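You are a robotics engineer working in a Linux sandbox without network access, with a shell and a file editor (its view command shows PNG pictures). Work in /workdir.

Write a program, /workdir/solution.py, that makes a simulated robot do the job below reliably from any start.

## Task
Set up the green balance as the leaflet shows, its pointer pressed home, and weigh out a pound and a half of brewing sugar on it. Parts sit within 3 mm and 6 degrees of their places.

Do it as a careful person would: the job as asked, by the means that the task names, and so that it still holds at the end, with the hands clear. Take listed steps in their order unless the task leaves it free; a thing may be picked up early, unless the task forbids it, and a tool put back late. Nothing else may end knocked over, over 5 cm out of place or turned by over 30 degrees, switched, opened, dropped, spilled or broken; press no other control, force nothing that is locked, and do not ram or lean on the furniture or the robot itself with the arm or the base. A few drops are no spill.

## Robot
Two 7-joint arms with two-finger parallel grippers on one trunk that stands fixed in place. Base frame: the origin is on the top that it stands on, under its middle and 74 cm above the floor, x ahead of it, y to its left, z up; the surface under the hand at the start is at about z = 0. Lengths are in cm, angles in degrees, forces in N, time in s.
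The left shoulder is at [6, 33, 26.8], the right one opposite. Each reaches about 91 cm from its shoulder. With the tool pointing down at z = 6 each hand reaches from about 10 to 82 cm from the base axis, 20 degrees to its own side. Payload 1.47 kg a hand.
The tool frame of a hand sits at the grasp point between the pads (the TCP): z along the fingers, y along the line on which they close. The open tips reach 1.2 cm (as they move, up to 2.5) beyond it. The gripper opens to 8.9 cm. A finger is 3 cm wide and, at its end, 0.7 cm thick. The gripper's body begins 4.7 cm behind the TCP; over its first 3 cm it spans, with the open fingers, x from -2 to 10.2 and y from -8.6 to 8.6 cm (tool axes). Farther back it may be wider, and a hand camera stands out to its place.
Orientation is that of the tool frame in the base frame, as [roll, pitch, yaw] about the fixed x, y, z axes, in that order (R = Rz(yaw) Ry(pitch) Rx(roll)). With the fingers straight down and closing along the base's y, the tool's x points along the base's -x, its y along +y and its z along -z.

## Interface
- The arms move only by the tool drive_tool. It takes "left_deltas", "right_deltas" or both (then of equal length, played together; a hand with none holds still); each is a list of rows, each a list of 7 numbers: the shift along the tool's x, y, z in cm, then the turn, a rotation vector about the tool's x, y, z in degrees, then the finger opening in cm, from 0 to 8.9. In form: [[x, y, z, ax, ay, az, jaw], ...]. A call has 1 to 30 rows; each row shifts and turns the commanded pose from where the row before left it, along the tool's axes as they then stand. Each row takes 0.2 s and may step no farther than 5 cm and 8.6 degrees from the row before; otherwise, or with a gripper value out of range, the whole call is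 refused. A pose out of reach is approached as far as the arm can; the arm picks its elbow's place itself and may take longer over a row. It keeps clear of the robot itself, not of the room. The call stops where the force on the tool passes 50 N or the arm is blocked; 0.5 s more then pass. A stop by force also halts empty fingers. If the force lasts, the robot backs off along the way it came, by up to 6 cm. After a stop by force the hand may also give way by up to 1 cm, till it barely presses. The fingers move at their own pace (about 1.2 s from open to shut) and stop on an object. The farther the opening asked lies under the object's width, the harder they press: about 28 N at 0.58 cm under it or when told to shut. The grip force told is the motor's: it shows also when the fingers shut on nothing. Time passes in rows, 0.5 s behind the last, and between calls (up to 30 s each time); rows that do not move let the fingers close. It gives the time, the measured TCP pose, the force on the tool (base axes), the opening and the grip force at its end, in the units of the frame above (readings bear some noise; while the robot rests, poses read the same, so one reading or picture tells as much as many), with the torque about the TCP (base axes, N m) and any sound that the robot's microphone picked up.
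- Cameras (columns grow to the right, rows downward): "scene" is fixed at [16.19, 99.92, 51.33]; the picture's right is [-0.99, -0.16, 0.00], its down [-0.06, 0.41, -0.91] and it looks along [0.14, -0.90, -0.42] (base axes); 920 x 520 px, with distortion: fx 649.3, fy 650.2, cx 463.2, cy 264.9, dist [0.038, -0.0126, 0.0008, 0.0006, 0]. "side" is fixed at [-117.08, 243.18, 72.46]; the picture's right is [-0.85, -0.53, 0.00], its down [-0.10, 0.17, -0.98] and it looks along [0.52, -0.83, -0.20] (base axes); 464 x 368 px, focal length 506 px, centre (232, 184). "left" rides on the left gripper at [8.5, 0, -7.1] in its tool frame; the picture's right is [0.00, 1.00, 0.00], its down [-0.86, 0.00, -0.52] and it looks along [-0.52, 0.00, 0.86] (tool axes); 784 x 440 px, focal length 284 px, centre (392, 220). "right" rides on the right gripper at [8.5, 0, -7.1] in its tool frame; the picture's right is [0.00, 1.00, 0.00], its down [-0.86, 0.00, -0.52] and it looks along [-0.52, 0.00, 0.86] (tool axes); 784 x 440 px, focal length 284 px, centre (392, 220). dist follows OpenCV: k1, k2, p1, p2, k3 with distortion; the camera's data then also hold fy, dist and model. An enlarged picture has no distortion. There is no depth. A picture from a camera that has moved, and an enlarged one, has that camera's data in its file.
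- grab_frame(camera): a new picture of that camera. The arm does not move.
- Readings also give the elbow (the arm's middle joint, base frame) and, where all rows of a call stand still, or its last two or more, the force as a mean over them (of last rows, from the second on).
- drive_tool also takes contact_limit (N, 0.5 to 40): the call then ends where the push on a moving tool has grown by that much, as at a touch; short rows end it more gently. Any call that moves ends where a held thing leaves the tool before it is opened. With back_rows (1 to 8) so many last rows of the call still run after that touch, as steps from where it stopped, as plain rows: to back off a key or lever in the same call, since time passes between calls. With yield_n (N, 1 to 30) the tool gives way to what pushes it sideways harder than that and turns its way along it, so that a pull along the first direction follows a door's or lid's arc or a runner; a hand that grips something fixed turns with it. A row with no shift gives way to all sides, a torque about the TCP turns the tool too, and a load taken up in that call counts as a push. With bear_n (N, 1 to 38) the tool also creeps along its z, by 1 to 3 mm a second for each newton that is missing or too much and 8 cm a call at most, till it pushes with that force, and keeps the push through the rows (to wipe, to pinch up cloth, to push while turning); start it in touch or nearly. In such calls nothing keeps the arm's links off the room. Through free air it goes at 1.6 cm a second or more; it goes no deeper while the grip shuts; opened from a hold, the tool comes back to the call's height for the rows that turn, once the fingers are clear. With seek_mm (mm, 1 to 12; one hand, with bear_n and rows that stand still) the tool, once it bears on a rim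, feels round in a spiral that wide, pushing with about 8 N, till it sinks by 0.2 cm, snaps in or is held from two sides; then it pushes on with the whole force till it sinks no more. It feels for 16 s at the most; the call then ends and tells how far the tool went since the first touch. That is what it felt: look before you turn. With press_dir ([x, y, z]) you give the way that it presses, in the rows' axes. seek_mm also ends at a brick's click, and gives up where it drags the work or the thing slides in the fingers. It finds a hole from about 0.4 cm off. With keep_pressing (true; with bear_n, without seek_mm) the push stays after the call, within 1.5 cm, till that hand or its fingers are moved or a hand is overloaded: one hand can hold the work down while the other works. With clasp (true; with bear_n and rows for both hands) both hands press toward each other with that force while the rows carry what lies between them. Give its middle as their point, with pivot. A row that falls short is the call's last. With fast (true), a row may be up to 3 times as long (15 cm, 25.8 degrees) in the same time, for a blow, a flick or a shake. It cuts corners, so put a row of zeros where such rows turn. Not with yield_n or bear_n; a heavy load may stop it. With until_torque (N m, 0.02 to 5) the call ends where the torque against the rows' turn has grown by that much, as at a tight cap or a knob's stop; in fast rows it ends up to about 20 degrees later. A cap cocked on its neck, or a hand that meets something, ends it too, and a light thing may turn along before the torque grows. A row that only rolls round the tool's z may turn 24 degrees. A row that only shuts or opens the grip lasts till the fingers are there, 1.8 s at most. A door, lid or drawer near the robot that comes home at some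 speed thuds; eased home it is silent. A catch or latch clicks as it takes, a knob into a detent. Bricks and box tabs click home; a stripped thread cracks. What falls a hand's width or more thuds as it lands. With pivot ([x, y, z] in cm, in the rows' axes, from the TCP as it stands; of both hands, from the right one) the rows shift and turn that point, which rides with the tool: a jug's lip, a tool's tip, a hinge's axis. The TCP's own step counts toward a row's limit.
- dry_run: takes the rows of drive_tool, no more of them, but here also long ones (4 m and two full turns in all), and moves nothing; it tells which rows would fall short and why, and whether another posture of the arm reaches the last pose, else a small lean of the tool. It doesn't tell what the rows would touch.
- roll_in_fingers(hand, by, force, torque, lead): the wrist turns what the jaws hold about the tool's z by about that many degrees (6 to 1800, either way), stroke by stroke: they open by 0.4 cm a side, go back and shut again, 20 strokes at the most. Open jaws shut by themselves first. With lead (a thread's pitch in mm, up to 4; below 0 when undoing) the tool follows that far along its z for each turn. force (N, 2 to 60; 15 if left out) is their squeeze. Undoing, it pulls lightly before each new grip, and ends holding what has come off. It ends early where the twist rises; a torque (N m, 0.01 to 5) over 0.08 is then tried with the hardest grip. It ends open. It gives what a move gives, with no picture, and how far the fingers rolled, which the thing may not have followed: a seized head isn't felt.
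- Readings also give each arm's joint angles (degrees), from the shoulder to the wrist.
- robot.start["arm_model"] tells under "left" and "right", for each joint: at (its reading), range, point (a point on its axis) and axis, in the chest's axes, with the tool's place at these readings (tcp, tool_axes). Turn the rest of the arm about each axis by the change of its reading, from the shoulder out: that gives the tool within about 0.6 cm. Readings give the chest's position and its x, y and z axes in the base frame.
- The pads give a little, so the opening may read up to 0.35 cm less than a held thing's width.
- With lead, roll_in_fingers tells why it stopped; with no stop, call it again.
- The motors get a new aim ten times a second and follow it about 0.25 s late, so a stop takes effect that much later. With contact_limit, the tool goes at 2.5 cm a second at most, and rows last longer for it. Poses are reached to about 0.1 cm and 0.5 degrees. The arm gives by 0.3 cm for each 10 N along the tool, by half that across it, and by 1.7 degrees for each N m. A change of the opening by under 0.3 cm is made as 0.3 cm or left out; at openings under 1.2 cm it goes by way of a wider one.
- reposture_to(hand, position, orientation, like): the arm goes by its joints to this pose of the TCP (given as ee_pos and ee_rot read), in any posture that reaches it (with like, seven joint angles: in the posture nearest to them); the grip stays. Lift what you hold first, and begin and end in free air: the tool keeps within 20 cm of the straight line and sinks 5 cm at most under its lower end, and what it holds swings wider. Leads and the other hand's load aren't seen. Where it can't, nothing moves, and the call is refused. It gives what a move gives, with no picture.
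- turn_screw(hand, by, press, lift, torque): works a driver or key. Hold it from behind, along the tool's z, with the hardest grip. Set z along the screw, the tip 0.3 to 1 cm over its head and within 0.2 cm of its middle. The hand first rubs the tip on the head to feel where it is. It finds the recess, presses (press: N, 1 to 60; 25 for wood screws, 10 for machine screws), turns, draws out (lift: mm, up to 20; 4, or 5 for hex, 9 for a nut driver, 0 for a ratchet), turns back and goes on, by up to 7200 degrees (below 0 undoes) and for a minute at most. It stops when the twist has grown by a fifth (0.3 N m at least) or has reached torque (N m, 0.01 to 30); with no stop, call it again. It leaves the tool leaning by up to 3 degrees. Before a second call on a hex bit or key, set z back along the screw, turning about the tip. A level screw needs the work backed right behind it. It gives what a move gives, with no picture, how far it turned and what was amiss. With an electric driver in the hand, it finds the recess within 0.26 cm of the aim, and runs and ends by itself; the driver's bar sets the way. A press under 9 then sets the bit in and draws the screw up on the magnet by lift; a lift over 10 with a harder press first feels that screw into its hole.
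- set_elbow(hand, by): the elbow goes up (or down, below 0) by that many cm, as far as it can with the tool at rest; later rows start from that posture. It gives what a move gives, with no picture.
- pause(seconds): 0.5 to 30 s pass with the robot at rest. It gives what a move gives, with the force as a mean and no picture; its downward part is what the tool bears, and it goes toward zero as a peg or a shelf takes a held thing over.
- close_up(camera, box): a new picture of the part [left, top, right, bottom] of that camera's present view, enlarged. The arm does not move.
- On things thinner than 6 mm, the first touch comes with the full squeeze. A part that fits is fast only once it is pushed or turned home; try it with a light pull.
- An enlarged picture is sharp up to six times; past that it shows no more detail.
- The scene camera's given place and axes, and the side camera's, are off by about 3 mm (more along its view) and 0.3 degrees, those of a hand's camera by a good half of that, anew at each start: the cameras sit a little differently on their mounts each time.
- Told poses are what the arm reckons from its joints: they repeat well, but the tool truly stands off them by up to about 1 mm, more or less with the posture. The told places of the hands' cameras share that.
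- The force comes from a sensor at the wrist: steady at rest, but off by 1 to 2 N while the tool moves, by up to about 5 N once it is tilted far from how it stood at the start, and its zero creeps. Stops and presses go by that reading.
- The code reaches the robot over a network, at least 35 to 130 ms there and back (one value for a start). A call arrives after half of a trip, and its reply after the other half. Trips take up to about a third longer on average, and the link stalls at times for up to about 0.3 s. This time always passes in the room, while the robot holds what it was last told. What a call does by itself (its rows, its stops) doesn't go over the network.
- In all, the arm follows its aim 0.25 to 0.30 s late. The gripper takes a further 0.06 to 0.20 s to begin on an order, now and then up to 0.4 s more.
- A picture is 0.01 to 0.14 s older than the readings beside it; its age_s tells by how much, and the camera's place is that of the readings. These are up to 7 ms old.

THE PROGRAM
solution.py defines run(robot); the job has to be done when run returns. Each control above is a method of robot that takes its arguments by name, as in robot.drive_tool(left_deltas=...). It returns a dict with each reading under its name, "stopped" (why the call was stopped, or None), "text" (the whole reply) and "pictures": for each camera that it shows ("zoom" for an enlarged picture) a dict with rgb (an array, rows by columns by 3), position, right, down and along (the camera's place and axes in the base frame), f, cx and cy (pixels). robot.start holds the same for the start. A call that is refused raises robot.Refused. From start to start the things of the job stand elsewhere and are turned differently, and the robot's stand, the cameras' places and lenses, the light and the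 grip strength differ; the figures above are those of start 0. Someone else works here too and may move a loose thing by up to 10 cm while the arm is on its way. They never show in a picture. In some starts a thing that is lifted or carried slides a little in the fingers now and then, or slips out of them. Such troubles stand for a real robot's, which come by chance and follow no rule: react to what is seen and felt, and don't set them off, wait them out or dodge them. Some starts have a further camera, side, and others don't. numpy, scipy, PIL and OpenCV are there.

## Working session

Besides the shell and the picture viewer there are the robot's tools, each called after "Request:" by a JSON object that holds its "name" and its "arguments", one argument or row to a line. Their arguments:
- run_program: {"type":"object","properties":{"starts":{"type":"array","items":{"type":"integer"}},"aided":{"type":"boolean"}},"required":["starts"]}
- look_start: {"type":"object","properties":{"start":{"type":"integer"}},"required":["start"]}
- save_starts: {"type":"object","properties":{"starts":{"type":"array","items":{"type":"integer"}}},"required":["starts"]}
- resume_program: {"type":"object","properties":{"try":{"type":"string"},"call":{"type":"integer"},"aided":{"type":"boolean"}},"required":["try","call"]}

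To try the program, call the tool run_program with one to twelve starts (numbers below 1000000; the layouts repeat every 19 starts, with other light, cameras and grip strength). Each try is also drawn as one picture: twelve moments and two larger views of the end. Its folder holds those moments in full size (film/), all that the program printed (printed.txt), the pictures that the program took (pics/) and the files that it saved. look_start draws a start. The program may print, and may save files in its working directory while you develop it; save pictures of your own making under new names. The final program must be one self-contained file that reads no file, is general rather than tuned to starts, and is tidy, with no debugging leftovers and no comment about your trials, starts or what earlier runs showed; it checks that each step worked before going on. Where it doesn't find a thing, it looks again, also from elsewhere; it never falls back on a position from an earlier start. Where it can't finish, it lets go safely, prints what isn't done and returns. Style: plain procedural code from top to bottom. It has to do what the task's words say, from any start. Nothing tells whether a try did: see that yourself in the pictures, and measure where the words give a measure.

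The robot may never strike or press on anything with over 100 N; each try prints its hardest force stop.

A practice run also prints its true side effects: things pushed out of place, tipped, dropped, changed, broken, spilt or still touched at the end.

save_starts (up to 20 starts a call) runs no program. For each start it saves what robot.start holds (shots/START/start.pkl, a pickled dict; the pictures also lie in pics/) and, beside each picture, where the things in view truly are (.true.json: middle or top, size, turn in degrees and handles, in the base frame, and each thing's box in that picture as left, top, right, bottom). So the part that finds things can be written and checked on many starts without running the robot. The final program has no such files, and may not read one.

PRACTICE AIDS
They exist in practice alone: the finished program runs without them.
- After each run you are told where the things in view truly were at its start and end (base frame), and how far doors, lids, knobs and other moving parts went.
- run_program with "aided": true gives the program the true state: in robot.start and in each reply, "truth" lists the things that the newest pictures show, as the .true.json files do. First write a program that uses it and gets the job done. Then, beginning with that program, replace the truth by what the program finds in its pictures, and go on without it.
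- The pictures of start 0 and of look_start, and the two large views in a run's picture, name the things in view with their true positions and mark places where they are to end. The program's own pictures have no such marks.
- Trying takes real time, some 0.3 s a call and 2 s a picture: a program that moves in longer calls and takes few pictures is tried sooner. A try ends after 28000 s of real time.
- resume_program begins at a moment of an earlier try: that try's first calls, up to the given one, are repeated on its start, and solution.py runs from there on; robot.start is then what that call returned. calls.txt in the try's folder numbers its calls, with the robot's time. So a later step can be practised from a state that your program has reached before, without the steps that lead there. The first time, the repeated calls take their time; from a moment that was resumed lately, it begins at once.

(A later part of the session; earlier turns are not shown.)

```bash
cd /workdir; cut -c1-260 runs/009_start30/log.txt | head -120
```

```text
[4] balance True [30.64  4.87  0.  ] 0.49 0.49 0.49 {'left': array([1.03, 1.  , 0.99]), 'right': array([0.99, 1.  , 0.97])}
[18] cal right [ 0.17 -0.05 -0.1 ] [ 0.   -0.06 -0.13] skew [ 0.13 -0.14 -0.  ] yaw 0.03 0.55
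[31] cal left [ 0.09 -0.03 -0.05] [0.01 0.02 0.03] skew [ 0.13 -0.12 -0.  ] yaw 0.03 0.54
[31] walls [array([-1. , -0. ,  0. , 41.5]), array([-0. ,  1. ,  0. , 63.5])]
[31]  search pan [ 30.67 -16.83   2.4 ] tilt 0 yaw 0 sup [0.6  0.56 0.41]  5s
[31]  search first pack o [ 27.57 -25.55   6.8 ] tilt 0 yaw 15 sup [0.61 0.57 0.52]  4s
[31]  search second pack  [ 27.57 -25.53   6.8 ] tilt 0 yaw -75 sup [0.62 0.57 0.52]  5s
[31]  search third pack o [ 27.56 -25.54   6.75] tilt 0 yaw 15 sup [0.7  0.57 0.52]  4s
[31]  search pack of gran [47.69 -7.14  5.7 ] tilt 0 yaw 90 sup [0.59 0.24 0.12]  3s
[31]  search weight dish [24.17 29.98  1.73] tilt 0 yaw 119 sup [0.84 0.84 0.27]  3s
[31]  search one-pound we [39.19 27.37  2.15] tilt 0 yaw -50 sup [0.72 0.39 0.31]  5s
[31]  search half-pound w [35.49 42.99  1.9 ] tilt 0 yaw -55 sup [0.82 0.39 0.25]  5s
[31]  search quarter-poun [47.2  23.88  1.75] tilt 0 yaw -33 sup [0.78 0.35 0.23]  6s
[31]  search scale plate [45.75 12.35  3.91] tilt 89 yaw -90 sup [0.81 0.8  0.39]  5s
[31]  search pointer [39.78 14.8   1.63] tilt 90 yaw 93 sup [0.76 0.43 0.43]  2s
[37]  search scale plate [45.63 12.37  3.68] tilt 179 yaw 0 sup [0.84 0.84 0.82] err [ 0.13 -0.13 -0.12] true tilt 0 yaw -90.0 2s
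[38]  plan scale plate 0s None
[38]  plan scale plate 0s None
[38]  plan scale plate 0s None
[38]  plan scale plate 0s None
[38]  plan scale plate 0s None
[38]  plan scale plate 0s None
[38]  plan scale plate 0s None
[38]  plan scale plate 0s None
[38]  plan scale plate 0s None
[38]  plan scale plate 0s None
[38]  plan scale plate 0s None
[38]  plan scale plate 0s None
[38]  plan scale plate 0s None
[38]  plan scale plate 0s None
[38]  plan scale plate 0s None
[38]  plan scale plate 0s None
[39]  plan scale plate 0s left cost 0.5 w 0.4 open 2.6 pick [45.65 12.36  6.65] lean 0@0 cam 90 place [45.65 12.36 26.65] lean 0@0 cam 90 goal [45.65 12.34 26.58] in [0. 0. 4.] up [0. 0. 4.]
[39]  plan pointer 2s None
[39]  plan pointer 2s None
[39]  plan pointer 2s None
[40]  plan scale plate 0s left cost 0.5 w 0.4 open 2.6 pick [45.65 12.36  6.65] lean 0@0 cam 90 place [45.65 12.36 26.65] lean 0@0 cam 90 goal [45.65 12.34 26.58] in [0. 0. 4.] up [0. 0. 4.]
[41]  plan one-pound we 1s left cost 0.0 w 5.8 open 8.0 pick [39.19 27.37  3.79] lean 0@130 cam -140 place [46.63 36.88  3.79] lean 0@45 cam -135 goal [46.63 36.88  0.9 ] in [0. 0. 4.] up [0. 0. 4.]
[46]  pick True 0.74 [-0.06  0.01  0.  ] w 5.68 17.0
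[49]  hold 0.00 0.00 0.53 0.53 shift [-0.03 -0.02 -0.03] [ 0.1 -0.1  0. ] err [ 0.19 -0.16  0.02] true tilt 0 yaw -86.0 lag [ 0.03 -0.04 -0.05]
[51]  lower short 0.00 of 0.00 F [0.2, 0.7, -1.8] off [ 0.06 -0.01]
[59]  search scale plate [45.68 12.37  3.81] tilt 90 yaw -90 sup [0.86 0.85 0.3 ] err [ 0.18 -0.13  0.01] true tilt 0 yaw -90.0 1s
[61]  plan scale plate 0s left cost 2.8 w 0.4 open 2.6 pick [45.66  9.8   5.55] lean 40@-91 cam 90 place [33.44  6.61 13.86] lean 50@90 cam 90 goal [33.44  4.87  8.4 ] in [0. 0. 4.] up [0. 0. 4.]
[67]  pick True 0.88 [-0.01  0.04  0.  ] w 0.4 25.4
[70]  hold 0.59 0.50 0.76 0.77 shift [ 0.04  0.04 -0.1 ] [ 0.  -2.   0.1] err [ 0.12 -0.11  0.1 ] true tilt 90 yaw -129.0 lag [-0.07  0.01 -0.03]
[72]    STOP left [33.26, 6.43, 14.1] F [-0.3, -0.2, 1.1] w 0.4 stopped in row 17 (left hand): the force on the to  
[72]  lower short 0.22 of 1.20 F [-0.3, -0.2, 1.1] off [-0.01 -0.12]
[81]  seat_error 0.43 0.62 0.57 0.69 0.83 [-0.01 -0.04  0.17] [33.43  4.83 11.47] tilt 1 yaw -0 err [ 0.13 -0.07  0.07] true tilt 90 yaw 172.0
[81] == scale plate True t=198
[87]  search pointer [39.41 14.79  1.63] tilt 90 yaw 94 sup [0.89 0.89 0.33] err [ 0.11 -0.11  0.03] true tilt 89 yaw -175.0 1s
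[89]  plan pointer 4s left cost 5.7 w 1.4 open 3.6 pick [39.42 14.62  3.59] lean 60@94 cam -86 place [29.67  3.18 10.73] lean 30@-120 cam -120 goal [30.64  4.87  8.1 ] in [0. 0. 4.] up [0. 0. 4.]
[94]  pick True 0.76 [-0.02  0.01  0.  ] w 1.36 18.2
[97]  hold 0.44 0.49 0.80 0.80 shift [-0.07 -0.06  0.19] [-0.9 -0.9  0.5] err [ 0.2  -0.09 -0.01] true tilt 2 yaw -145.0 lag [0.01 0.15 0.01]
[99]  lower short -0.07 of 0.50 F [-0.1, 0.4, -0.2] off [0.03 0.08]
[107]  seat_error 0.39 0.62 0.59 0.67 0.69 [-0.03  0.05  0.15] [30.62  4.92 10.3 ] tilt 0 yaw -0 err [ 0.12 -0.08  0.1 ] true tilt 0 yaw -146.0
[107] == pointer True t=250
[111]     left [30.65, 4.97, 11.6] F [-0.2, 0.4, 10.9] w 0.88   12
[111]    FELL SHORT left [30.78  4.85 11.6 ] lean 0@-154 cam 180 time: 261.2 left_ee_pos: [30.65, 4.97, 11.6] left_ee_rot: [179.9, 0.2, 179.9] left_force: [-0.2, 0.4, 10.9] left_mean force: [-0.46, 1.21, 9.61] left_
[112]     left [30.63, 4.89, 11.51] F [-2.0, 3.1, 20.2] w 0.88  snap 20
[115]    FELL SHORT left [30.73  4.97 17.23] lean 0@-124 cam 180 time: 269.4 left_ee_pos: [30.6, 5.09, 17.23] left_ee_rot: [179.7, 0.2, 179.8] left_force: [-0.1, 0.3, -0.1] left_mean force: [-0.25, 0.44, 0.19] left_
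[115] == press True
[121]  search weight dish [24.1  30.02  1.73] tilt 0 yaw -75 sup [0.7  0.69 0.69] err [ 0.1  -0.08 -0.07] true tilt 0 yaw -18.0 2s
[123]  plan weight dish 9s left cost 0.8 w 0.6 open 2.8 pick [28.18 28.57  4.58] lean 20@-105 cam 75 place [34.72 13.45 12.63] lean 20@-105 cam 75 goal [30.64 14.87  8.9 ] in [0. 0. 4.] up [0. 0. 4.]
[129]  pick True 0.78 [-0.03 -0.08  0.  ] w 0.48 27.0
[132]  hold 0.58 0.54 0.64 0.65 shift [-0.06 -0.11  0.  ] [ 0.6 -0.5  0.2] err [ 0.1  -0.14 -0.04] true tilt 1 yaw -16.0 lag [-0.01  0.01 -0.11]
[135]  lower short -0.15 of 6.50 F [0.1, 0.8, -1.3] off [0.03 0.03]
[144]  seat_error 0.29 0.45 0.51 0.57 0.72 [ 0.04 -0.06  0.07] [30.68 14.81  9.15] tilt 0 yaw -3 err [ 0.08 -0.19  0.05] true tilt 0 yaw -16.0
[144] == weight dish True t=341
[151]  search pan [ 30.7  -16.63   2.61] tilt 179 yaw 180 sup [0.69 0.69 0.62] err [ 0.2  -0.13  0.21] true tilt 0 yaw -90.0 3s
[152]  plan pan 0s None
[152]  plan pan 0s None
[152]  plan pan 0s None
[152]  plan pan 0s None
[153]  plan pan 0s right cost 0.1 w 7.4 open 8.9 pick [ 34.2  -16.63   3.16] lean 1@90 cam 180 place [ 34.2  -16.63  23.16] lean 1@90 cam 180 goal [ 30.7  -16.61  24.11] in [0. 0. 4.] up [0. 0. 4.]
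[154]  plan third pack o 33s right cost 4.3 w 5.3 open 7.5 pick [ 27.56 -25.51  11.18] lean 0@15 cam 105 place [ 40.67 -43.13  10.33] lean 0@-75 cam 105 goal [ 40.67 -43.13   0.  ] in [0. 0. 4.] up [0. 0. 4.]
[159]  pick True 0.85 [-0.01  0.06  0.  ] w 5.32 16.7
[162]  hold 0.66 0.00 0.71 0.72 shift [ 0.01  0.06 -0.29] [-0.3  0.5 -0.7] err [ 0.12 -0.13  0.27] true tilt 1 yaw 105.0 lag [-0.1  -0.02 -0.02]
[164]    STOP right [40.41, -42.96, 10.3] F [0.0, 0.0, -2.0] w 5.32 stopped in row 7 (right hand): the force on the to  
[164]  lower short 0.26 of 0.00 F [0.0, 0.0, -2.0] off [-0.09  0.02]
[172]  search pan [ 30.6  -16.69   2.4 ] tilt 180 yaw 180 sup [0.69 0.68 0.68] err [ 0.1  -0.19  0.  ] true tilt 0 yaw -90.0 3s
[173]  MOVED? second pack of brewing sugar 0.00
[179]  search second pack  None sup [0.16 0.07 0.  ] TRUE [([50.7, -29.4, 6.8], 0), ([40.5, -43.0, 5.9], 0), ([47.5, -16.5, 6.8], 0)] 2s
[185]  search second pack  [ 40.63 -43.18   6.03] tilt 2 yaw -76 sup [0.75 0.74 0.68] err [ 0.13 -0.18  0.13] true tilt 0 yaw 104.0 2s
[191]  search second pack  [ 40.66 -43.17   5.9 ] tilt 0 yaw 14 sup [0.9  0.9  0.42] err [ 0.16 -0.17  0.  ] true tilt 0 yaw 104.0 2s
[191]  plan pan 0s None
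[191]  plan pan 0s None
[191]  plan pan 0s None
[191]  plan pan 0s None
[192]  plan pan 0s right cost 0.1 w 7.4 open 8.9 pick [ 34.1  -16.69   2.95] lean 0@-90 cam 180 place [ 34.1  -16.69  22.95] lean 0@-90 cam 180 goal [ 30.6  -16.69  23.9 ] in [0. 0. 4.] up [0. 0. 4.]
[193]  plan first pack o 0s right cost 0.0 w 5.3 open 7.5 pick [ 27.57 -25.55  11.23] lean 0@-165 cam 105 place [ 56.66 -37.12  10.33] lean 0@-75 cam 105 goal [ 56.66 -37.12   0.  ] in [0. 0. 4.] up [0. 0. 4.]
[195]  pick False 0.00 [0. 0. 0.] w 7.48 0.1
[201]  search pan [ 30.68 -16.65   2.64] tilt 2 yaw -0 sup [0.71 0.66 0.66] err [ 0.18 -0.15  0.24] true tilt 0 yaw -90.0 4s
[202]  MOVED? first pack of brewing sugar 0.00
[208]  search first pack o None sup [0.09 0.06 0.  ] TRUE [([50.7, -29.4, 6.8], 0), ([40.5, -43.0, 5.9], 0), ([47.5, -16.5, 6.8], 0)] 2s
[214]  search first pack o [ 40.69 -43.25   5.9 ] tilt 2 yaw 105 sup [0.77 0.73 0.68] err [ 0.19 -0.25 -0.  ] true tilt 0 yaw 104.0 2s
[220]  search first pack o [ 40.64 -43.15   5.9 ] tilt 0 yaw 104 sup [0.88 0.87 0.41] err [ 0.14 -0.15  0.  ] true tilt 0 yaw 104.0 2s
[221]  plan pan 0s right cost 0.1 w 7.4 open 8.9 pick [ 27.18 -16.61   4.18] lean 2@90 cam 180 place [27.15 -5.13 12.65] lean 0@0 cam -180 goal [30.65 -5.13  9.6 ] in [0. 0. 4.] up [0. 0. 4.]
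[226]  pick True 0.50 [-0.16  0.    0.  ] w 7.44 16.1
[229]  hold 0.38 0.36 0.68 0.69 shift [-0.01  0.01  0.02] [-3.1  0.2 -0. ] err [ 0.15 -0.19  0.1 ] true tilt 1 yaw -90.0 lag [ 0.09 -0.04 -0.08]
[231]  lower short -0.11 of 2.00 F [0.2, -0.1, 0.4] off [ 0.12 -0.  ]
[239]  seat_error 0.42 0.32 0.36 0.35 0.62 [-0.   -0.05  0.05] [30.64 -5.19 10.45] tilt 2 yaw -0 err [ 0.04 -0.19  0.15] true tilt 0 yaw -90.0
[239] == pan True t=529
[246]  search one-pound we [46.65 36.83  2.15] tilt 0 yaw 70 sup [0.76 0.76 0.76] err [ 0.15 -0.17  0.05] true tilt 0 yaw -86.0 2s
[248]  plan one-pound we 1s left cost 0.0 w 5.8 open 8.0 pick [46.65 36.83  3.79] lean 0@55 cam -35 place [30.64 14.87 12.19] lean 0@150 cam -30 goal [30.64 14.87  9.3 ] in [0. 0. 4.] up [0. 0. 4.]
[253]  pick True 0.61 [-0.02  0.02  0.  ] w 5.72 16.6
[256]  hold 0.41 0.35 0.67 0.67 shift [ 0.04 -0.05 -0.15] [ 0.1 -0.4 -0. ] err [ 0.15 -0.13 -0.05] true tilt 0 yaw -81.0 lag [ 0.06 -0.02 -0.25]
[259]    STOP left [30.57, 14.98, 11.31] F [0.5, 0.8, -2.8] w 5.72 stopped in row 4 (left hand): the force on the too  
[259]  lower short -0.03 of 6.10 F [0.5, 0.8, -2.8] off [ 0.13 -0.  ]
[267]  seat_error 0.25 0.38 0.36 0.44 0.72 [ 0.03  0.05 -0.06] [30.66 14.92  9.79] tilt 1 yaw -2 err [ 0.16 -0.08 -0.01] true tilt 0 yaw -81.0
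[267] == one-pound weight True t=587
[273]  search half-pound w [35.42 42.96  1.9 ] tilt 0 yaw -6 sup [0.75 0.75 0.75] err [ 0.12 -0.14  0.  ] true tilt 0 yaw 62.0 1s
[275]  plan half-pound w 1s left cost 0.0 w 4.6 open 6.8 pick [35.42 42.96  3.74] lean 0@-51 cam -141 place [30.64 14.87 13.94] lean 0@45 cam -135 goal [30.64 14.87 11.1 ] in [0. 0. 4.] up [0. 0. 4.]
[280]  pick True 0.64 [-0.01  0.01  0.  ] w 4.56 17.2
[283]  hold 0.47 0.60 0.64 0.64 shift [-0.18 -0.   -0.04] [ 0.1 -1.   0. ] err [ 0.2  -0.1  -0.04] true tilt 0 yaw 67.0 lag [0.03 0.01 0.02]
[285]  lower short -0.01 of 2.90 F [0.6, 0.5, -1.7] off [-0.04 -0.  ]
[293]  seat_error 0.32 0.32 0.36 0.39 0.48 [-0.08  0.   -0.05] [30.56 14.87 12.05] tilt 1 yaw -1 err [ 0.16 -0.03 -0.05] true tilt 0 yaw 67.0
[293] == half-pound weight True t=634
[300]  search first pack o [ 40.66 -43.17   5.9 ] tilt 0 yaw 14 sup [0.85 0.85 0.66] err [ 0.16 -0.17  0.  ] true tilt 0 yaw 104.0 2s
[301]  plan first pack o 1s None
[301]  plan first pack o 1s None
```

View /workdir/runs/009_start30/film.png

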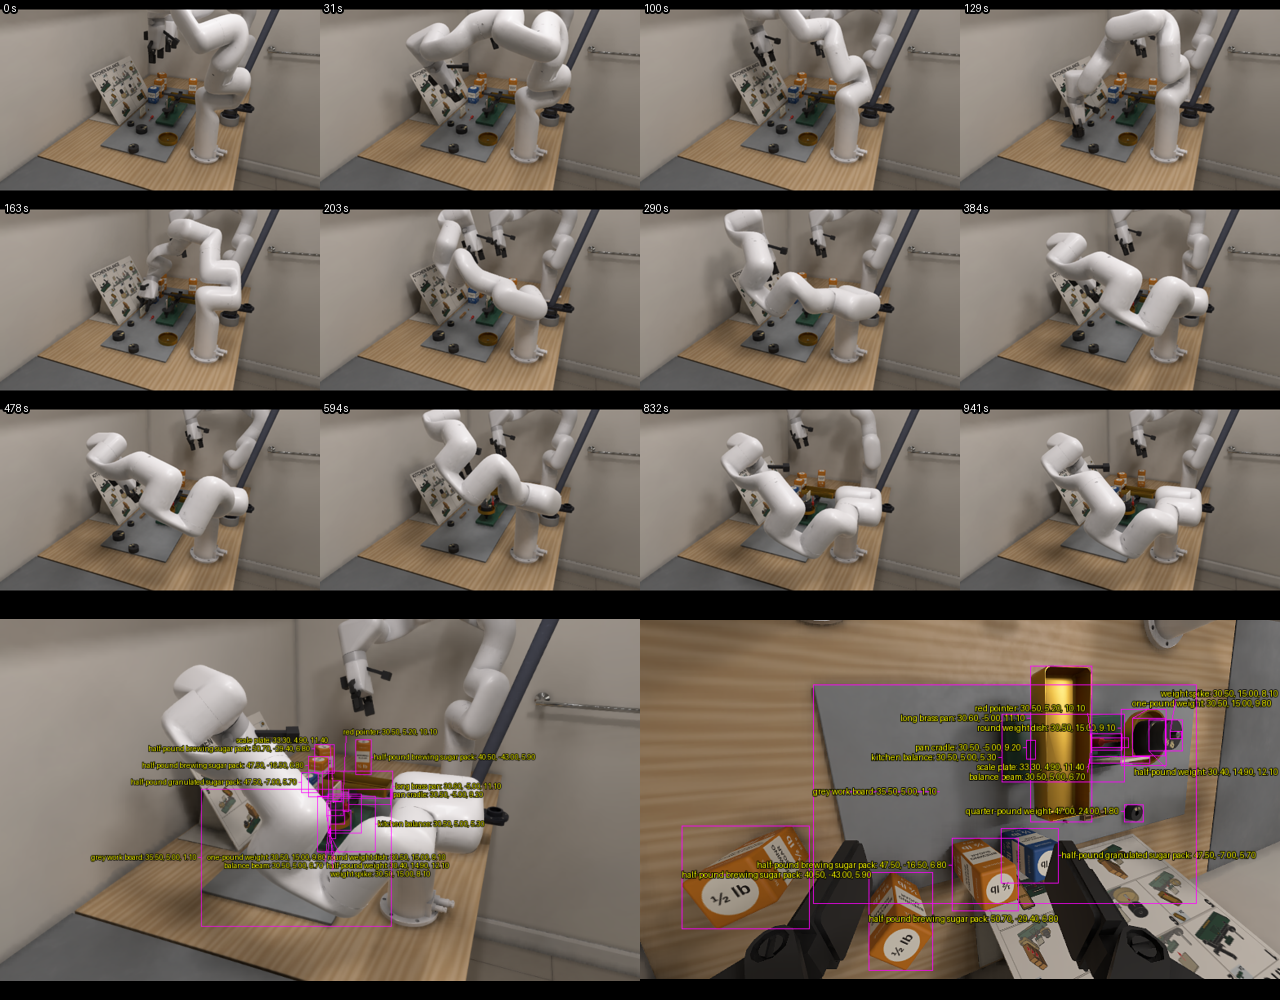

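```bash
cd /workdir; cut -c1-230 runs/009_start25/log.txt | uniq -c | cut -c5- | head -150
```

```text
  1 [4] balance True [30.77 -4.72  0.  ] 0.44 0.44 0.44 {'left': array([1.07, 1.  , 0.95]), 'right': array([1.09, 1.  , 0.94])}
  1 [18] cal right [-0.13 -0.32  0.08] [-0.06 -0.22  0.08] skew [ 0.22  0.27 -0.  ] yaw -0.02 0.59
  1 [32] cal left [ 0.1  -0.19 -0.37] [-0.04 -0.02 -0.08] skew [0.24 0.28 0.  ] yaw -0.06 0.52
  1 [32] walls [array([-1. ,  0. ,  0. , 41.5]), array([-0. ,  1. ,  0. , 63.5])]
  1 [32]  search pan [ 30.71 -26.4    2.4 ] tilt 0 yaw -180 sup [0.61 0.47 0.39]  4s
  1 [32]  search first pack o [ 46.65 -42.47   6.9 ] tilt 2 yaw 99 sup [0.7  0.65 0.59]  5s
  1 [32]  search second pack  [ 46.65 -42.45   6.93] tilt 2 yaw 100 sup [0.75 0.66 0.59]  5s
  1 [32]  search third pack o [ 46.66 -42.46   6.92] tilt 2 yaw 100 sup [0.74 0.65 0.59]  4s
  1 [32]  search pack of gran [ 47.78 -16.74   5.7 ] tilt 0 yaw -180 sup [0.59 0.59 0.23]  3s
  1 [32]  search weight dish [46.75 28.71  1.73] tilt 180 yaw -140 sup [0.77 0.77 0.75]  3s
  1 [32]  search one-pound we [30.31 14.5   2.15] tilt 0 yaw -53 sup [0.71 0.28 0.26]  4s
  1 [32]  search half-pound w [30.72 23.54  1.9 ] tilt 0 yaw -45 sup [0.85 0.85 0.42]  6s
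  1 [32]  search quarter-poun [47.34 14.31  1.75] tilt 0 yaw 2 sup [0.83 0.33 0.18]  5s
  1 [32]  search scale plate [45.84  2.78  3.87] tilt 179 yaw 180 sup [0.64 0.36 0.35]  5s
  1 [32]  search pointer [39.88 -5.28  1.63] tilt 90 yaw -134 sup [0.77 0.77 0.29]  2s
  1 [38]  search scale plate [45.8   2.75  3.92] tilt 89 yaw -90 sup [0.65 0.65 0.64] err [0.3  0.25 0.12] true tilt 0 yaw -90.0 2s
  1 [40]  plan scale plate 1s right cost 5.1 w 0.4 open 2.6 pick [45.78 -0.1   5.4 ] lean 50@-91 cam 90 place [33.57 -3.29 14.17] lean 39@90 cam 90 goal [33.57 -4.72  8.4 ] in [0. 0. 4.] up [0. 0. 4.]
  1 [46]  pick True 0.67 [-0.02 -0.08  0.  ] w 0.4 25.8
  1 [49]  hold 0.53 0.52 0.70 0.71 shift [0.02 0.02 0.02] [-0.  -0.4  0. ] err [0.22 0.28 0.12] true tilt 89 yaw -98.0 lag [-0.08 -0.   -0.05]
  1 [51]    STOP right [33.29, -3.52, 14.48] F [-0.4, 0.2, 0.8] w 0.4 stopped in row 17 (right hand): the force on the t  
  1 [51]  lower short 0.28 of 1.20 F [-0.4, 0.2, 0.8] off [-0.04  0.06]
  1 [60]  seat_error 1.61 0.59 0.51 0.66 0.75 [-0.01 -0.02 -0.65] [33.55 -4.74 10.65] tilt 3 yaw -0 err [ 0.25  0.26 -0.75] true tilt 90 yaw -175.0
  1 [66]  search scale plate [33.48 -4.71 10.63] tilt 175 yaw -0 sup [0.73 0.5  0.26] err [ 0.18  0.29 -0.77] true tilt 90 yaw -175.0 1s
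 16 [67]  plan scale plate 0s None
  1 [68]  plan scale plate 0s left cost 0.8 w 0.4 open 2.6 pick [33.73 -4.37 13.56] lean 11@64 cam -90 place [33.73 -4.37 33.56] lean 11@64 cam -90 goal [33.72 -4.6  33.51] in [0. 0. 4.] up [0. 1. 5.]
  3 [68]  plan pointer 1s None
  1 [69]  plan scale plate 0s left cost 0.8 w 0.4 open 2.6 pick [33.73 -4.37 13.56] lean 11@64 cam -90 place [33.73 -4.37 33.56] lean 11@64 cam -90 goal [33.72 -4.6  33.51] in [0. 0. 4.] up [0. 1. 5.]
  1 [70]  plan one-pound we 0s left cost 0.0 w 5.8 open 8.0 pick [30.31 14.5   3.79] lean 0@-158 cam -68 place [56.81 39.25  2.89] lean 0@105 cam -75 goal [56.81 39.25  0.  ] in [0. 0. 4.] up [0. 0. 4.]
  1 [75]  pick True 0.59 [-0.05  0.01  0.  ] w 5.71 19.5
  1 [78]  hold 0.00 0.00 0.71 0.70 shift [ 0.   -0.01 -0.05] [-0.6 -0.7 -0.1] err [0.22 0.28 0.01] true tilt 0 yaw -127.0 lag [ 0.09 -0.07 -0.09]
  1 [80]  lower short 0.06 of 0.00 F [0.0, -0.5, -0.8] off [ 0.18 -0.06]
  1 [88]  search scale plate [33.57 -4.72 10.65] tilt 176 yaw -0 sup [0.74 0.73 0.21] err [ 0.27  0.28 -0.75] true tilt 90 yaw -160.0 2s
 16 [89]  plan scale plate 0s None
  1 [90]  plan scale plate 0s left cost 0.8 w 0.4 open 2.6 pick [33.73 -4.38 13.6 ] lean 10@72 cam -90 place [33.73 -4.38 33.6 ] lean 10@72 cam -90 goal [33.73 -4.61 33.55] in [0. 0. 4.] up [0. 1. 5.]
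  3 [90]  plan pointer 1s None
  1 [91]  plan scale plate 0s left cost 0.8 w 0.4 open 2.6 pick [33.73 -4.38 13.6 ] lean 10@72 cam -90 place [33.73 -4.38 33.6 ] lean 10@72 cam -90 goal [33.73 -4.61 33.55] in [0. 0. 4.] up [0. 1. 5.]
  1 [92]  plan pan 0s right cost 0.1 w 7.4 open 8.9 pick [ 34.21 -26.39   3.95] lean 0@-180 cam 0 place [ 38.22 -56.72   3.05] lean 0@-180 cam -0 goal [ 34.72 -56.72   0.  ] in [0. 0. 4.] up [0. 0. 4.]
  1 [98]  pick True 0.64 [-0.01  0.14  0.  ] w 7.39 21.4
  1 [101]  hold 0.63 0.00 0.47 0.47 shift [0.07 0.   0.19] [1.3 3.7 0.3] err [0.24 0.25 0.12] true tilt 4 yaw -90.0 lag [ 0.06 -0.02 -0.19]
  1 [103]    STOP right [38.16, -56.97, 3.26] F [-0.1, 0.2, -1.7] w 7.39 stopped in row 6 (right hand): the force on the to  
  1 [103]  lower short 0.24 of 0.00 F [-0.1, 0.2, -1.7] off [ 0.13 -0.04]
  1 [112]  search scale plate [33.61 -4.93 10.68] tilt 93 yaw -90 sup [0.72 0.7  0.3 ] err [ 0.31  0.07 -0.72] true tilt 90 yaw -160.0 2s
  1 [114]    dry: right hand would fall short: row 7, 8, 9, 10 (row 7: the arm would meet the other arm; short by 1.3 cm and 22.0 degrees; another p
  1 [115]  plan scale plate 2s right cost 5.8 w 0.4 open 2.6 pick [33.74 -6.74 13.58] lean 30@-86 cam -91 place [33.57 -7.71 12.96] lean 63@-90 cam 90 goal [33.57 -4.72  8.4 ] in [0. 0. 4.] up [ 0. -2.  4.]
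  1 [122]  pick True 0.59 [-0.13  0.01  0.  ] w 0.4 25.2
  1 [126]  hold 0.57 0.80 0.52 0.50 shift [-0.22 -0.01 -0.48] [ 0.2  0.2 -0.1] err [0.24 0.38 0.26] true tilt 177 yaw -90.0 lag [ 0.17 -0.08  0.13]
  1 [128]    STOP right [33.43, -7.49, 14.42] F [-0.7, 0.0, 0.1] w 0.4 stopped in row 7 (right hand): the force on the to  
  1 [128]  lower short 1.47 of 1.20 F [-0.7, 0.0, 0.1] off [ 0.09 -0.04]
  1 [131]  hold 0.57 0.82 0.54 0.52 shift [-0.2   0.   -0.02] [-0.1  2.2 -0.1] err [0.27 0.24 0.08] true tilt 177 yaw -90.0 lag [ 0.1  -0.03  0.05]
  1 [133]    STOP right [33.37, -7.3, 13.35] F [-0.5, -0.2, 0.7] w 0.4 stopped in row 18 (right hand): the force on the t  
  1 [133]  lower short 0.14 of 1.20 F [-0.5, -0.2, 0.7] off [ 0.02 -0.03]
  1 [142]  seat_error 2.06 0.60 0.54 0.68 0.75 [ 0.06 -0.01 -0.83] [33.63 -4.73 10.47] tilt 4 yaw 0 err [ 0.23  0.27 -0.83] true tilt 180 yaw -90.0
  1 [148]  search scale plate [33.58 -4.71 10.36] tilt 175 yaw -180 sup [0.8  0.79 0.22] err [ 0.18  0.29 -0.94] true tilt 180 yaw -90.0 2s
 16 [149]  plan scale plate 0s None
  1 [150]  plan scale plate 0s left cost 0.8 w 0.4 open 2.6 pick [33.82 -4.43 13.3 ] lean 11@66 cam -89 place [33.82 -4.43 33.3 ] lean 11@66 cam -89 goal [33.81 -4.73 33.25] in [0. 0. 4.] up [0. 1. 5.]
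  3 [150]  plan pointer 1s None
  1 [151]  plan scale plate 0s left cost 0.8 w 0.4 open 2.6 pick [33.82 -4.43 13.3 ] lean 11@66 cam -89 place [33.82 -4.43 33.3 ] lean 11@66 cam -89 goal [33.81 -4.73 33.25] in [0. 0. 4.] up [0. 1. 5.]
  1 [152]  plan half-pound w 1s left cost 0.0 w 4.6 open 6.8 pick [30.72 23.54  3.74] lean 0@-60 cam -150 place [36.79 19.27  3.74] lean 0@30 cam -150 goal [36.79 19.27  0.9 ] in [0. 0. 4.] up [0. 0. 4.]
  1 [157]  pick True 0.77 [-0.02 -0.05  0.  ] w 4.59 21.4
  1 [160]  hold 0.00 0.66 0.57 0.57 shift [ 0.2  -0.01 -0.11] [ 0.1 -0.8 -0. ] err [ 0.33  0.3  -0.04] true tilt 0 yaw 149.0 lag [ 0.21  0.03 -0.05]
  1 [162]    STOP left [36.99, 19.12, 3.61] F [-0.1, 0.0, -1.6] w 4.59 stopped in row 7 (left hand): the force on the too  
  1 [162]  lower short -0.02 of 0.00 F [-0.1, 0.0, -1.6] off [0.24 0.01]
  1 [170]  search scale plate [33.61 -4.74 10.49] tilt 176 yaw -0 sup [0.79 0.79 0.23] err [ 0.31  0.26 -0.81] true tilt 180 yaw -90.0 1s
 16 [171]  plan scale plate 0s None
  1 [172]  plan scale plate 0s left cost 0.8 w 0.4 open 2.6 pick [33.79 -4.43 13.44] lean 11@71 cam -90 place [33.79 -4.43 33.44] lean 11@71 cam -90 goal [33.79 -4.7  33.39] in [0. 0. 4.] up [0. 1. 5.]
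  3 [172]  plan pointer 1s None
  1 [173]  plan scale plate 0s left cost 0.8 w 0.4 open 2.6 pick [33.79 -4.43 13.44] lean 11@71 cam -90 place [33.79 -4.43 33.44] lean 11@71 cam -90 goal [33.79 -4.7  33.39] in [0. 0. 4.] up [0. 1. 5.]
  1 [174]  plan half-pound w 0s left cost 0.0 w 4.6 open 6.8 pick [37.05 19.29  3.72] lean 0@-91 cam 179 place [36.8  19.27  3.74] lean 0@0 cam 180 goal [36.79 19.27  0.9 ] in [0. 0. 4.] up [0. 0. 4.]
  1 [179]  pick True 0.83 [-0.01 -0.05  0.  ] w 4.59 22.3
  1 [182]  hold 0.00 0.65 0.78 0.79 shift [-0.02  0.01 -0.09] [ 0.1 -0.6 -0. ] err [ 0.29  0.26 -0.06] true tilt 0 yaw 149.0 lag [-0.02 -0.02 -0.05]
  1 [184]    STOP left [36.54, 18.99, 3.7] F [0.0, -0.3, -2.3] w 4.59 stopped in row 9 (left hand): the force on the too  
  1 [184]  lower short 0.05 of 0.00 F [0.0, -0.3, -2.3] off [-0.02  0.01]
  1 [192]  search scale plate [33.62 -4.72 10.39] tilt 176 yaw -0 sup [0.78 0.75 0.39] err [ 0.32  0.28 -0.91] true tilt 180 yaw -90.0 1s
 16 [193]  plan scale plate 0s None
  1 [194]  plan scale plate 0s left cost 0.8 w 0.4 open 2.6 pick [33.82 -4.43 13.33] lean 11@69 cam -90 place [33.82 -4.43 33.33] lean 11@69 cam -90 goal [33.81 -4.71 33.28] in [0. 0. 4.] up [0. 1. 5.]
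  3 [194]  plan pointer 1s None
  1 [195]  plan scale plate 0s left cost 0.8 w 0.4 open 2.6 pick [33.82 -4.43 13.33] lean 11@69 cam -90 place [33.82 -4.43 33.33] lean 11@69 cam -90 goal [33.81 -4.71 33.28] in [0. 0. 4.] up [0. 1. 5.]
  1 [196]  plan half-pound w 1s left cost 0.0 w 4.6 open 6.8 pick [36.77 19.28  3.79] lean 0@-75 cam 15 place [36.79 19.27  3.74] lean 0@-165 cam 15 goal [36.79 19.27  0.9 ] in [0. 0. 4.] up [0. 0. 4.]
  1 [202]  pick True 0.72 [-0.02 -0.02  0.  ] w 4.49 16.7
  1 [205]  hold 0.00 0.65 0.60 0.61 shift [-0.09  0.02 -0.02] [ 0.3  0.  -0.1] err [0.24 0.28 0.03] true tilt 0 yaw 148.0 lag [ 0.02  0.15 -0.1 ]
  1 [207]    STOP left [36.7, 19.13, 3.81] F [0.1, -0.1, -1.7] w 4.49 stopped in row 6 (left hand): the force on the too  
  1 [207]  lower short 0.10 of 0.00 F [0.1, -0.1, -1.7] off [0.07 0.09]
  1 [216]  search scale plate [33.62 -4.78 11.41] tilt 1 yaw -0 sup [0.83 0.79 0.22] err [0.32 0.22 0.11] true tilt 180 yaw -90.0 2s
  1 [218]  plan scale plate 0s left cost 0.0 w 0.4 open 2.6 pick [33.6  -4.76 13.79] lean 0@180 cam -90 place [33.57 -4.74 13.68] lean 1@-90 cam -90 goal [33.57 -4.72  8.4 ] in [0. 0. 4.] up [0. 0. 4.]
  1 [223]  pick True 0.88 [-0.01 -0.04 -0.  ] w 0.4 25.5
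  1 [226]  hold 0.53 0.53 0.87 0.86 shift [ 0.03 -0.02 -0.09] [ 0.2 -0.4 -0. ] err [0.23 0.22 0.17] true tilt 179 yaw -90.0 lag [-0.05  0.08 -0.02]
  1 [228]    STOP left [33.31, -4.98, 13.77] F [-0.2, -0.2, 0.5] w 0.4 stopped in row 18 (left hand): the force on the to  
  1 [228]  lower short 0.18 of 1.20 F [-0.2, -0.2, 0.5] off [-0.  0.]
  1 [236]  seat_error 0.26 0.60 0.51 0.67 0.79 [-0.02  0.06  0.08] [33.55 -4.66 11.38] tilt 1 yaw -0 err [0.25 0.24 0.08] true tilt 180 yaw -90.0
  1 [236] == scale plate True t=468
  1 [242]  search pointer [39.66 -4.99  1.63] tilt 90 yaw -135 sup [0.85 0.84 0.84] err [0.26 0.31 0.03] true tilt 89 yaw 134.0 1s
  1 [243]  plan pointer 1s None
  1 [244]    dry: right hand would fall short: row 4, 5, 6, 7 (row 4: the arm would meet the other arm; short by 5.1 cm and 14.0 degrees; another po
  1 [245]    dry: right hand would fall short: row 4, 5, 6, 7 (row 4: the arm would meet the other arm; short by 7.2 cm and 21.0 degrees; another po
  1 [246]    dry: right hand would fall short: row 4, 5, 6, 7, 8, 9, 10, 11 (row 4: the arm would meet the other arm; short by 10.5 cm and 31.0 degr
  1 [247]  plan pointer 2s right cost 2.9 w 1.4 open 3.6 pick [41.38 -3.27  4.07] lean 10@-135 cam 45 place [ 45.18 -30.73   4.07] lean 10@-180 cam -0 goal [ 45.54 -30.73   1.63] in [0. 0. 4.] up [0. 0. 4.]
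  1 [247]  plan pointer 5s None
  1 [248]    dry: right hand would fall short: row 4, 5, 6, 7 (row 4: the arm would meet the other arm; short by 5.1 cm and 14.0 degrees; another po
  1 [249]    dry: right hand would fall short: row 4, 5, 6, 7 (row 4: the arm would meet the other arm; short by 7.2 cm and 21.0 degrees; another po
  1 [250]  plan pointer 2s right cost 3.0 w 1.4 open 3.6 pick [41.38 -3.27  4.07] lean 10@-135 cam 45 place [ 44.46 -32.45   4.07] lean 10@135 cam -45 goal [ 44.72 -32.71   1.63] in [0. 0. 4.] up [0. 0. 4.]
  1 [251]    dry: right hand would fall short: row 16 (row 16: the arm would meet the other arm; short by 0.9 cm and 0.0 degrees; no clear posture r
  1 [252]  plan pointer 5s right cost 6.1 w 1.4 open 3.6 pick [ 43.03 -31.02   3.71] lean 50@135 cam -45 place [28.97 -3.68 10.64] lean 40@150 cam 150 goal [30.77 -4.72  8.25] in [0. 0. 4.] up [0. 0. 4.]
  1 [258]  pick True 0.82 [-0.04  0.02  0.  ] w 1.32 15.6
  1 [259]    STOP right [44.3, -32.67, 9.67] F [0.7, -0.1, 1.8] w 1.32 stopped in row 24 (right hand): the force on the t  
  1 [261]  hold 0.82 0.00 0.77 0.77 shift [0.16 0.03 0.21] [ 0.1  1.3 -0.3] err [0.3  0.26 0.07] true tilt 91 yaw 48.0 lag [0. 0. 0.]
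  1 [262]    STOP right [45.22, -32.81, 9.14] F [-1.9, -3.0, 3.2] w 1.32 stopped in row 5 (right hand): the force on the to  
  1 [263]    STOP right [45.37, -32.68, 9.27] F [0.0, 0.1, 1.2] w 1.32 stopped in row 3 (right hand): the force on the to  
  1 [263]  lower short 5.08 of 0.00 F [0.0, 0.1, 1.2] off [ 1.22 -0.06]
  1 [264]    STOP right [45.61, -32.7, 9.25] F [-0.4, -2.1, 4.0] w 1.32 stopped in row 8 (right hand): the force on the to  
  1 [266]  hold 0.81 0.00 0.74 0.74 shift [-0.01  0.07  0.01] [ 0.1  0.9 -0.7] err [0.37 0.16 0.12] true tilt 92 yaw 50.0 lag [0. 0. 0.]
  1 [267]    STOP right [45.88, -32.96, 8.57] F [1.5, -0.8, 1.5] w 1.32 stopped in row 6 (right hand): the force on the to  
  1 [268]    STOP right [45.85, -32.99, 8.56] F [-0.7, -1.3, 2.3] w 1.32 stopped in row 2 (right hand): the force on the to  
  1 [268]  lower short 4.40 of 0.00 F [-0.7, -1.3, 2.3] off [ 1.81 -0.18]
  1 [269]    FELL SHORT right [ 45.8  -32.7    8.49] lean 13@-178 cam -48 time: 525.0 left_ee_pos: [36.09, 26.34, 27.71] left_ee_rot: [-158.5, -20.8, 178.6] left_force: [0.1, -0.4, 0.4] left_mean force: [-0.31, -0.29, 0.15] 
  1 [271]  hold 0.81 0.00 0.78 0.78 shift [ 0.01 -0.04  0.01] [-0.  -0.5  0.3] err [0.28 0.23 0.05] true tilt 90 yaw 44.0 lag [0. 0. 0.]
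  1 [272]    STOP right [45.8, -33.1, 8.46] F [-0.5, -1.9, 3.0] w 1.32 stopped in row 3 (right hand): the force on the to  
  1 [273]    STOP right [45.82, -33.11, 8.42] F [0.6, -0.8, 2.2] w 1.32 stopped in row 3 (right hand): the force on the to  
  1 [273]  lower short 4.25 of 0.00 F [0.6, -0.8, 2.2] off [ 1.94 -0.37]
  1 [274]    FELL SHORT right [ 45.64 -32.73   8.27] lean 15@-172 cam -47 time: 530.2 left_ee_pos: [36.09, 26.34, 27.71] left_ee_rot: [-158.5, -20.8, 178.6] left_force: [0.0, -0.1, 0.1] left_mean force: [-0.29, -0.29, 0.03] 
  1 [276]  hold 0.81 0.00 0.78 0.77 shift [-0.02 -0.01 -0.  ] [-0.  -0.   0.1] err [0.28 0.15 0.12] true tilt 91 yaw 48.0 lag [0. 0. 0.]
  1 [277]    STOP right [45.44, -32.76, 8.14] F [-0.4, 1.3, 0.8] w 1.32 stopped in row 3 (right hand): the force on the to  
  1 [278]    STOP right [45.53, -32.9, 8.08] F [-0.2, -1.0, 1.1] w 1.32 stopped in row 3 (right hand): the force on the to  
  1 [278]  lower short 3.93 of 0.00 F [-0.2, -1.0, 1.1] off [1.88 0.04]
  1 [281]  hold 0.82 0.00 0.78 0.78 shift [ 0.04 -0.02  0.01] [-0.   0.2  0.1] err [0.33 0.15 0.13] true tilt 90 yaw 45.0 lag [-0.1   0.02 -0.01]
  1 [283]    STOP right [43.59, -33.11, 5.29] F [0.1, -0.7, 0.8] w 1.32 stopped in row 3 (right hand): the force on the to  
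  1 [283]  lower short 1.15 of 0.00 F [0.1, -0.7, 0.8] off [-0.03 -0.02]
  1 [286]  hold 0.82 0.00 0.79 0.79 shift [-0.02 -0.01 -0.02] [-0.  -0.3 -0. ] err [0.3  0.21 0.13] true tilt 89 yaw 44.0 lag [-0.06  0.01 -0.03]
  1 [288]    STOP right [43.74, -33.17, 5.31] F [0.6, -0.3, 0.5] w 1.32 stopped in row 3 (right hand): the force on the to  
  1 [288]  lower short 1.18 of 0.00 F [0.6, -0.3, 0.5] off [-0.04  0.03]
  1 [291]  hold 0.82 0.00 0.80 0.80 shift [0.02 0.   0.01] [-0.   0.4 -0.1] err [0.35 0.23 0.13] true tilt 90 yaw 45.0 lag [0.   0.07 0.  ]
  1 [293]    STOP right [43.98, -33.14, 5.36] F [0.0, 0.2, 2.2] w 1.32 stopped in row 3 (right hand): the force on the to  
  1 [293]  lower short 1.24 of 0.00 F [0.0, 0.2, 2.2] off [ 0.05 -0.04]
  1 [296]  hold 0.81 0.00 0.78 0.78 shift [0.01 0.01 0.01] [-0.  -0.2 -0.1] err [0.3  0.16 0.07] true tilt 89 yaw 42.0 lag [-0.08  0.08 -0.07]
  1 [298]    STOP right [43.88, -32.88, 5.36] F [0.0, -0.4, 0.0] w 1.32 stopped in row 3 (right hand): the force on the to  
  1 [298]  lower short 1.22 of 0.00 F [0.0, -0.4, 0.0] off [-0.05  0.02]
  1 [301]  put_down FAILED
  1 [308]  search pointer [ 41.99 -30.95   1.63] tilt 90 yaw 130 sup [0.89 0.36 0.  ] err [0.29 0.25 0.03] true tilt 89 yaw -139.0 1s
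  1 [314]  search pointer [ 42.   -30.96   1.63] tilt 90 yaw 130 sup [0.9  0.9  0.28] err [0.3  0.24 0.03] true tilt 89 yaw -139.0 1s
  1 [316]  plan pointer 5s right cost 6.2 w 1.4 open 3.6 pick [ 42.26 -31.27   3.71] lean 50@130 cam -50 place [29.3  -3.25 10.64] lean 40@135 cam 135 goal [30.77 -4.72  8.25] in [0. 0. 4.] up [0. 0. 4.]
  1 [320]    STOP right [41.97, -31.4, 9.71] F [-0.7, 0.4, 0.9] w 3.63 stopped in row 1 (right hand): the force on the to  
  1 [321]  pick False 0.78 [-0.04  0.05  0.  ] w 3.6 0.1
  1 [328]  search pointer [ 42.   -30.97   1.63] tilt 90 yaw 130 sup [0.91 0.9  0.3 ] err [0.3  0.23 0.03] true tilt 89 yaw -139.0 1s
  1 [330]  plan pointer 6s right cost 6.2 w 1.4 open 3.6 pick [ 42.27 -31.28   3.71] lean 50@130 cam -50 place [29.3  -3.25 10.64] lean 40@135 cam 135 goal [30.77 -4.72  8.25] in [0. 0. 4.] up [0. 0. 4.]
  1 [336]  pick True 0.79 [-0.05  0.08  0.  ] w 1.35 18.6
  1 [340]  hold 0.61 0.55 0.82 0.82 shift [-0.2   0.03 -0.01] [ 0.6  0.3 -0.5] err [0.35 0.19 0.07] true tilt 2 yaw 71.0 lag [ 0.16  0.1  -0.16]
  1 [342]    STOP right [29.15, -3.44, 10.75] F [-0.7, 0.1, 0.0] w 1.35 stopped in row 9 (right hand): the force on the to  
  1 [342]  lower short 0.25 of 0.35 F [-0.7, 0.1, 0.0] off [ 0.19 -0.01]
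  1 [351]  seat_error 0.43 0.61 0.54 0.65 0.70 [-0.03  0.07  0.17] [30.74 -4.66 10.32] tilt 0 yaw 0 err [0.24 0.24 0.12] true tilt 0 yaw 84.0
  1 [351] == pointer True t=663
  1 [355]     left [30.53, -5.15, 11.6] F [-2.2, 2.1, 13.2] w 0.92   12
```

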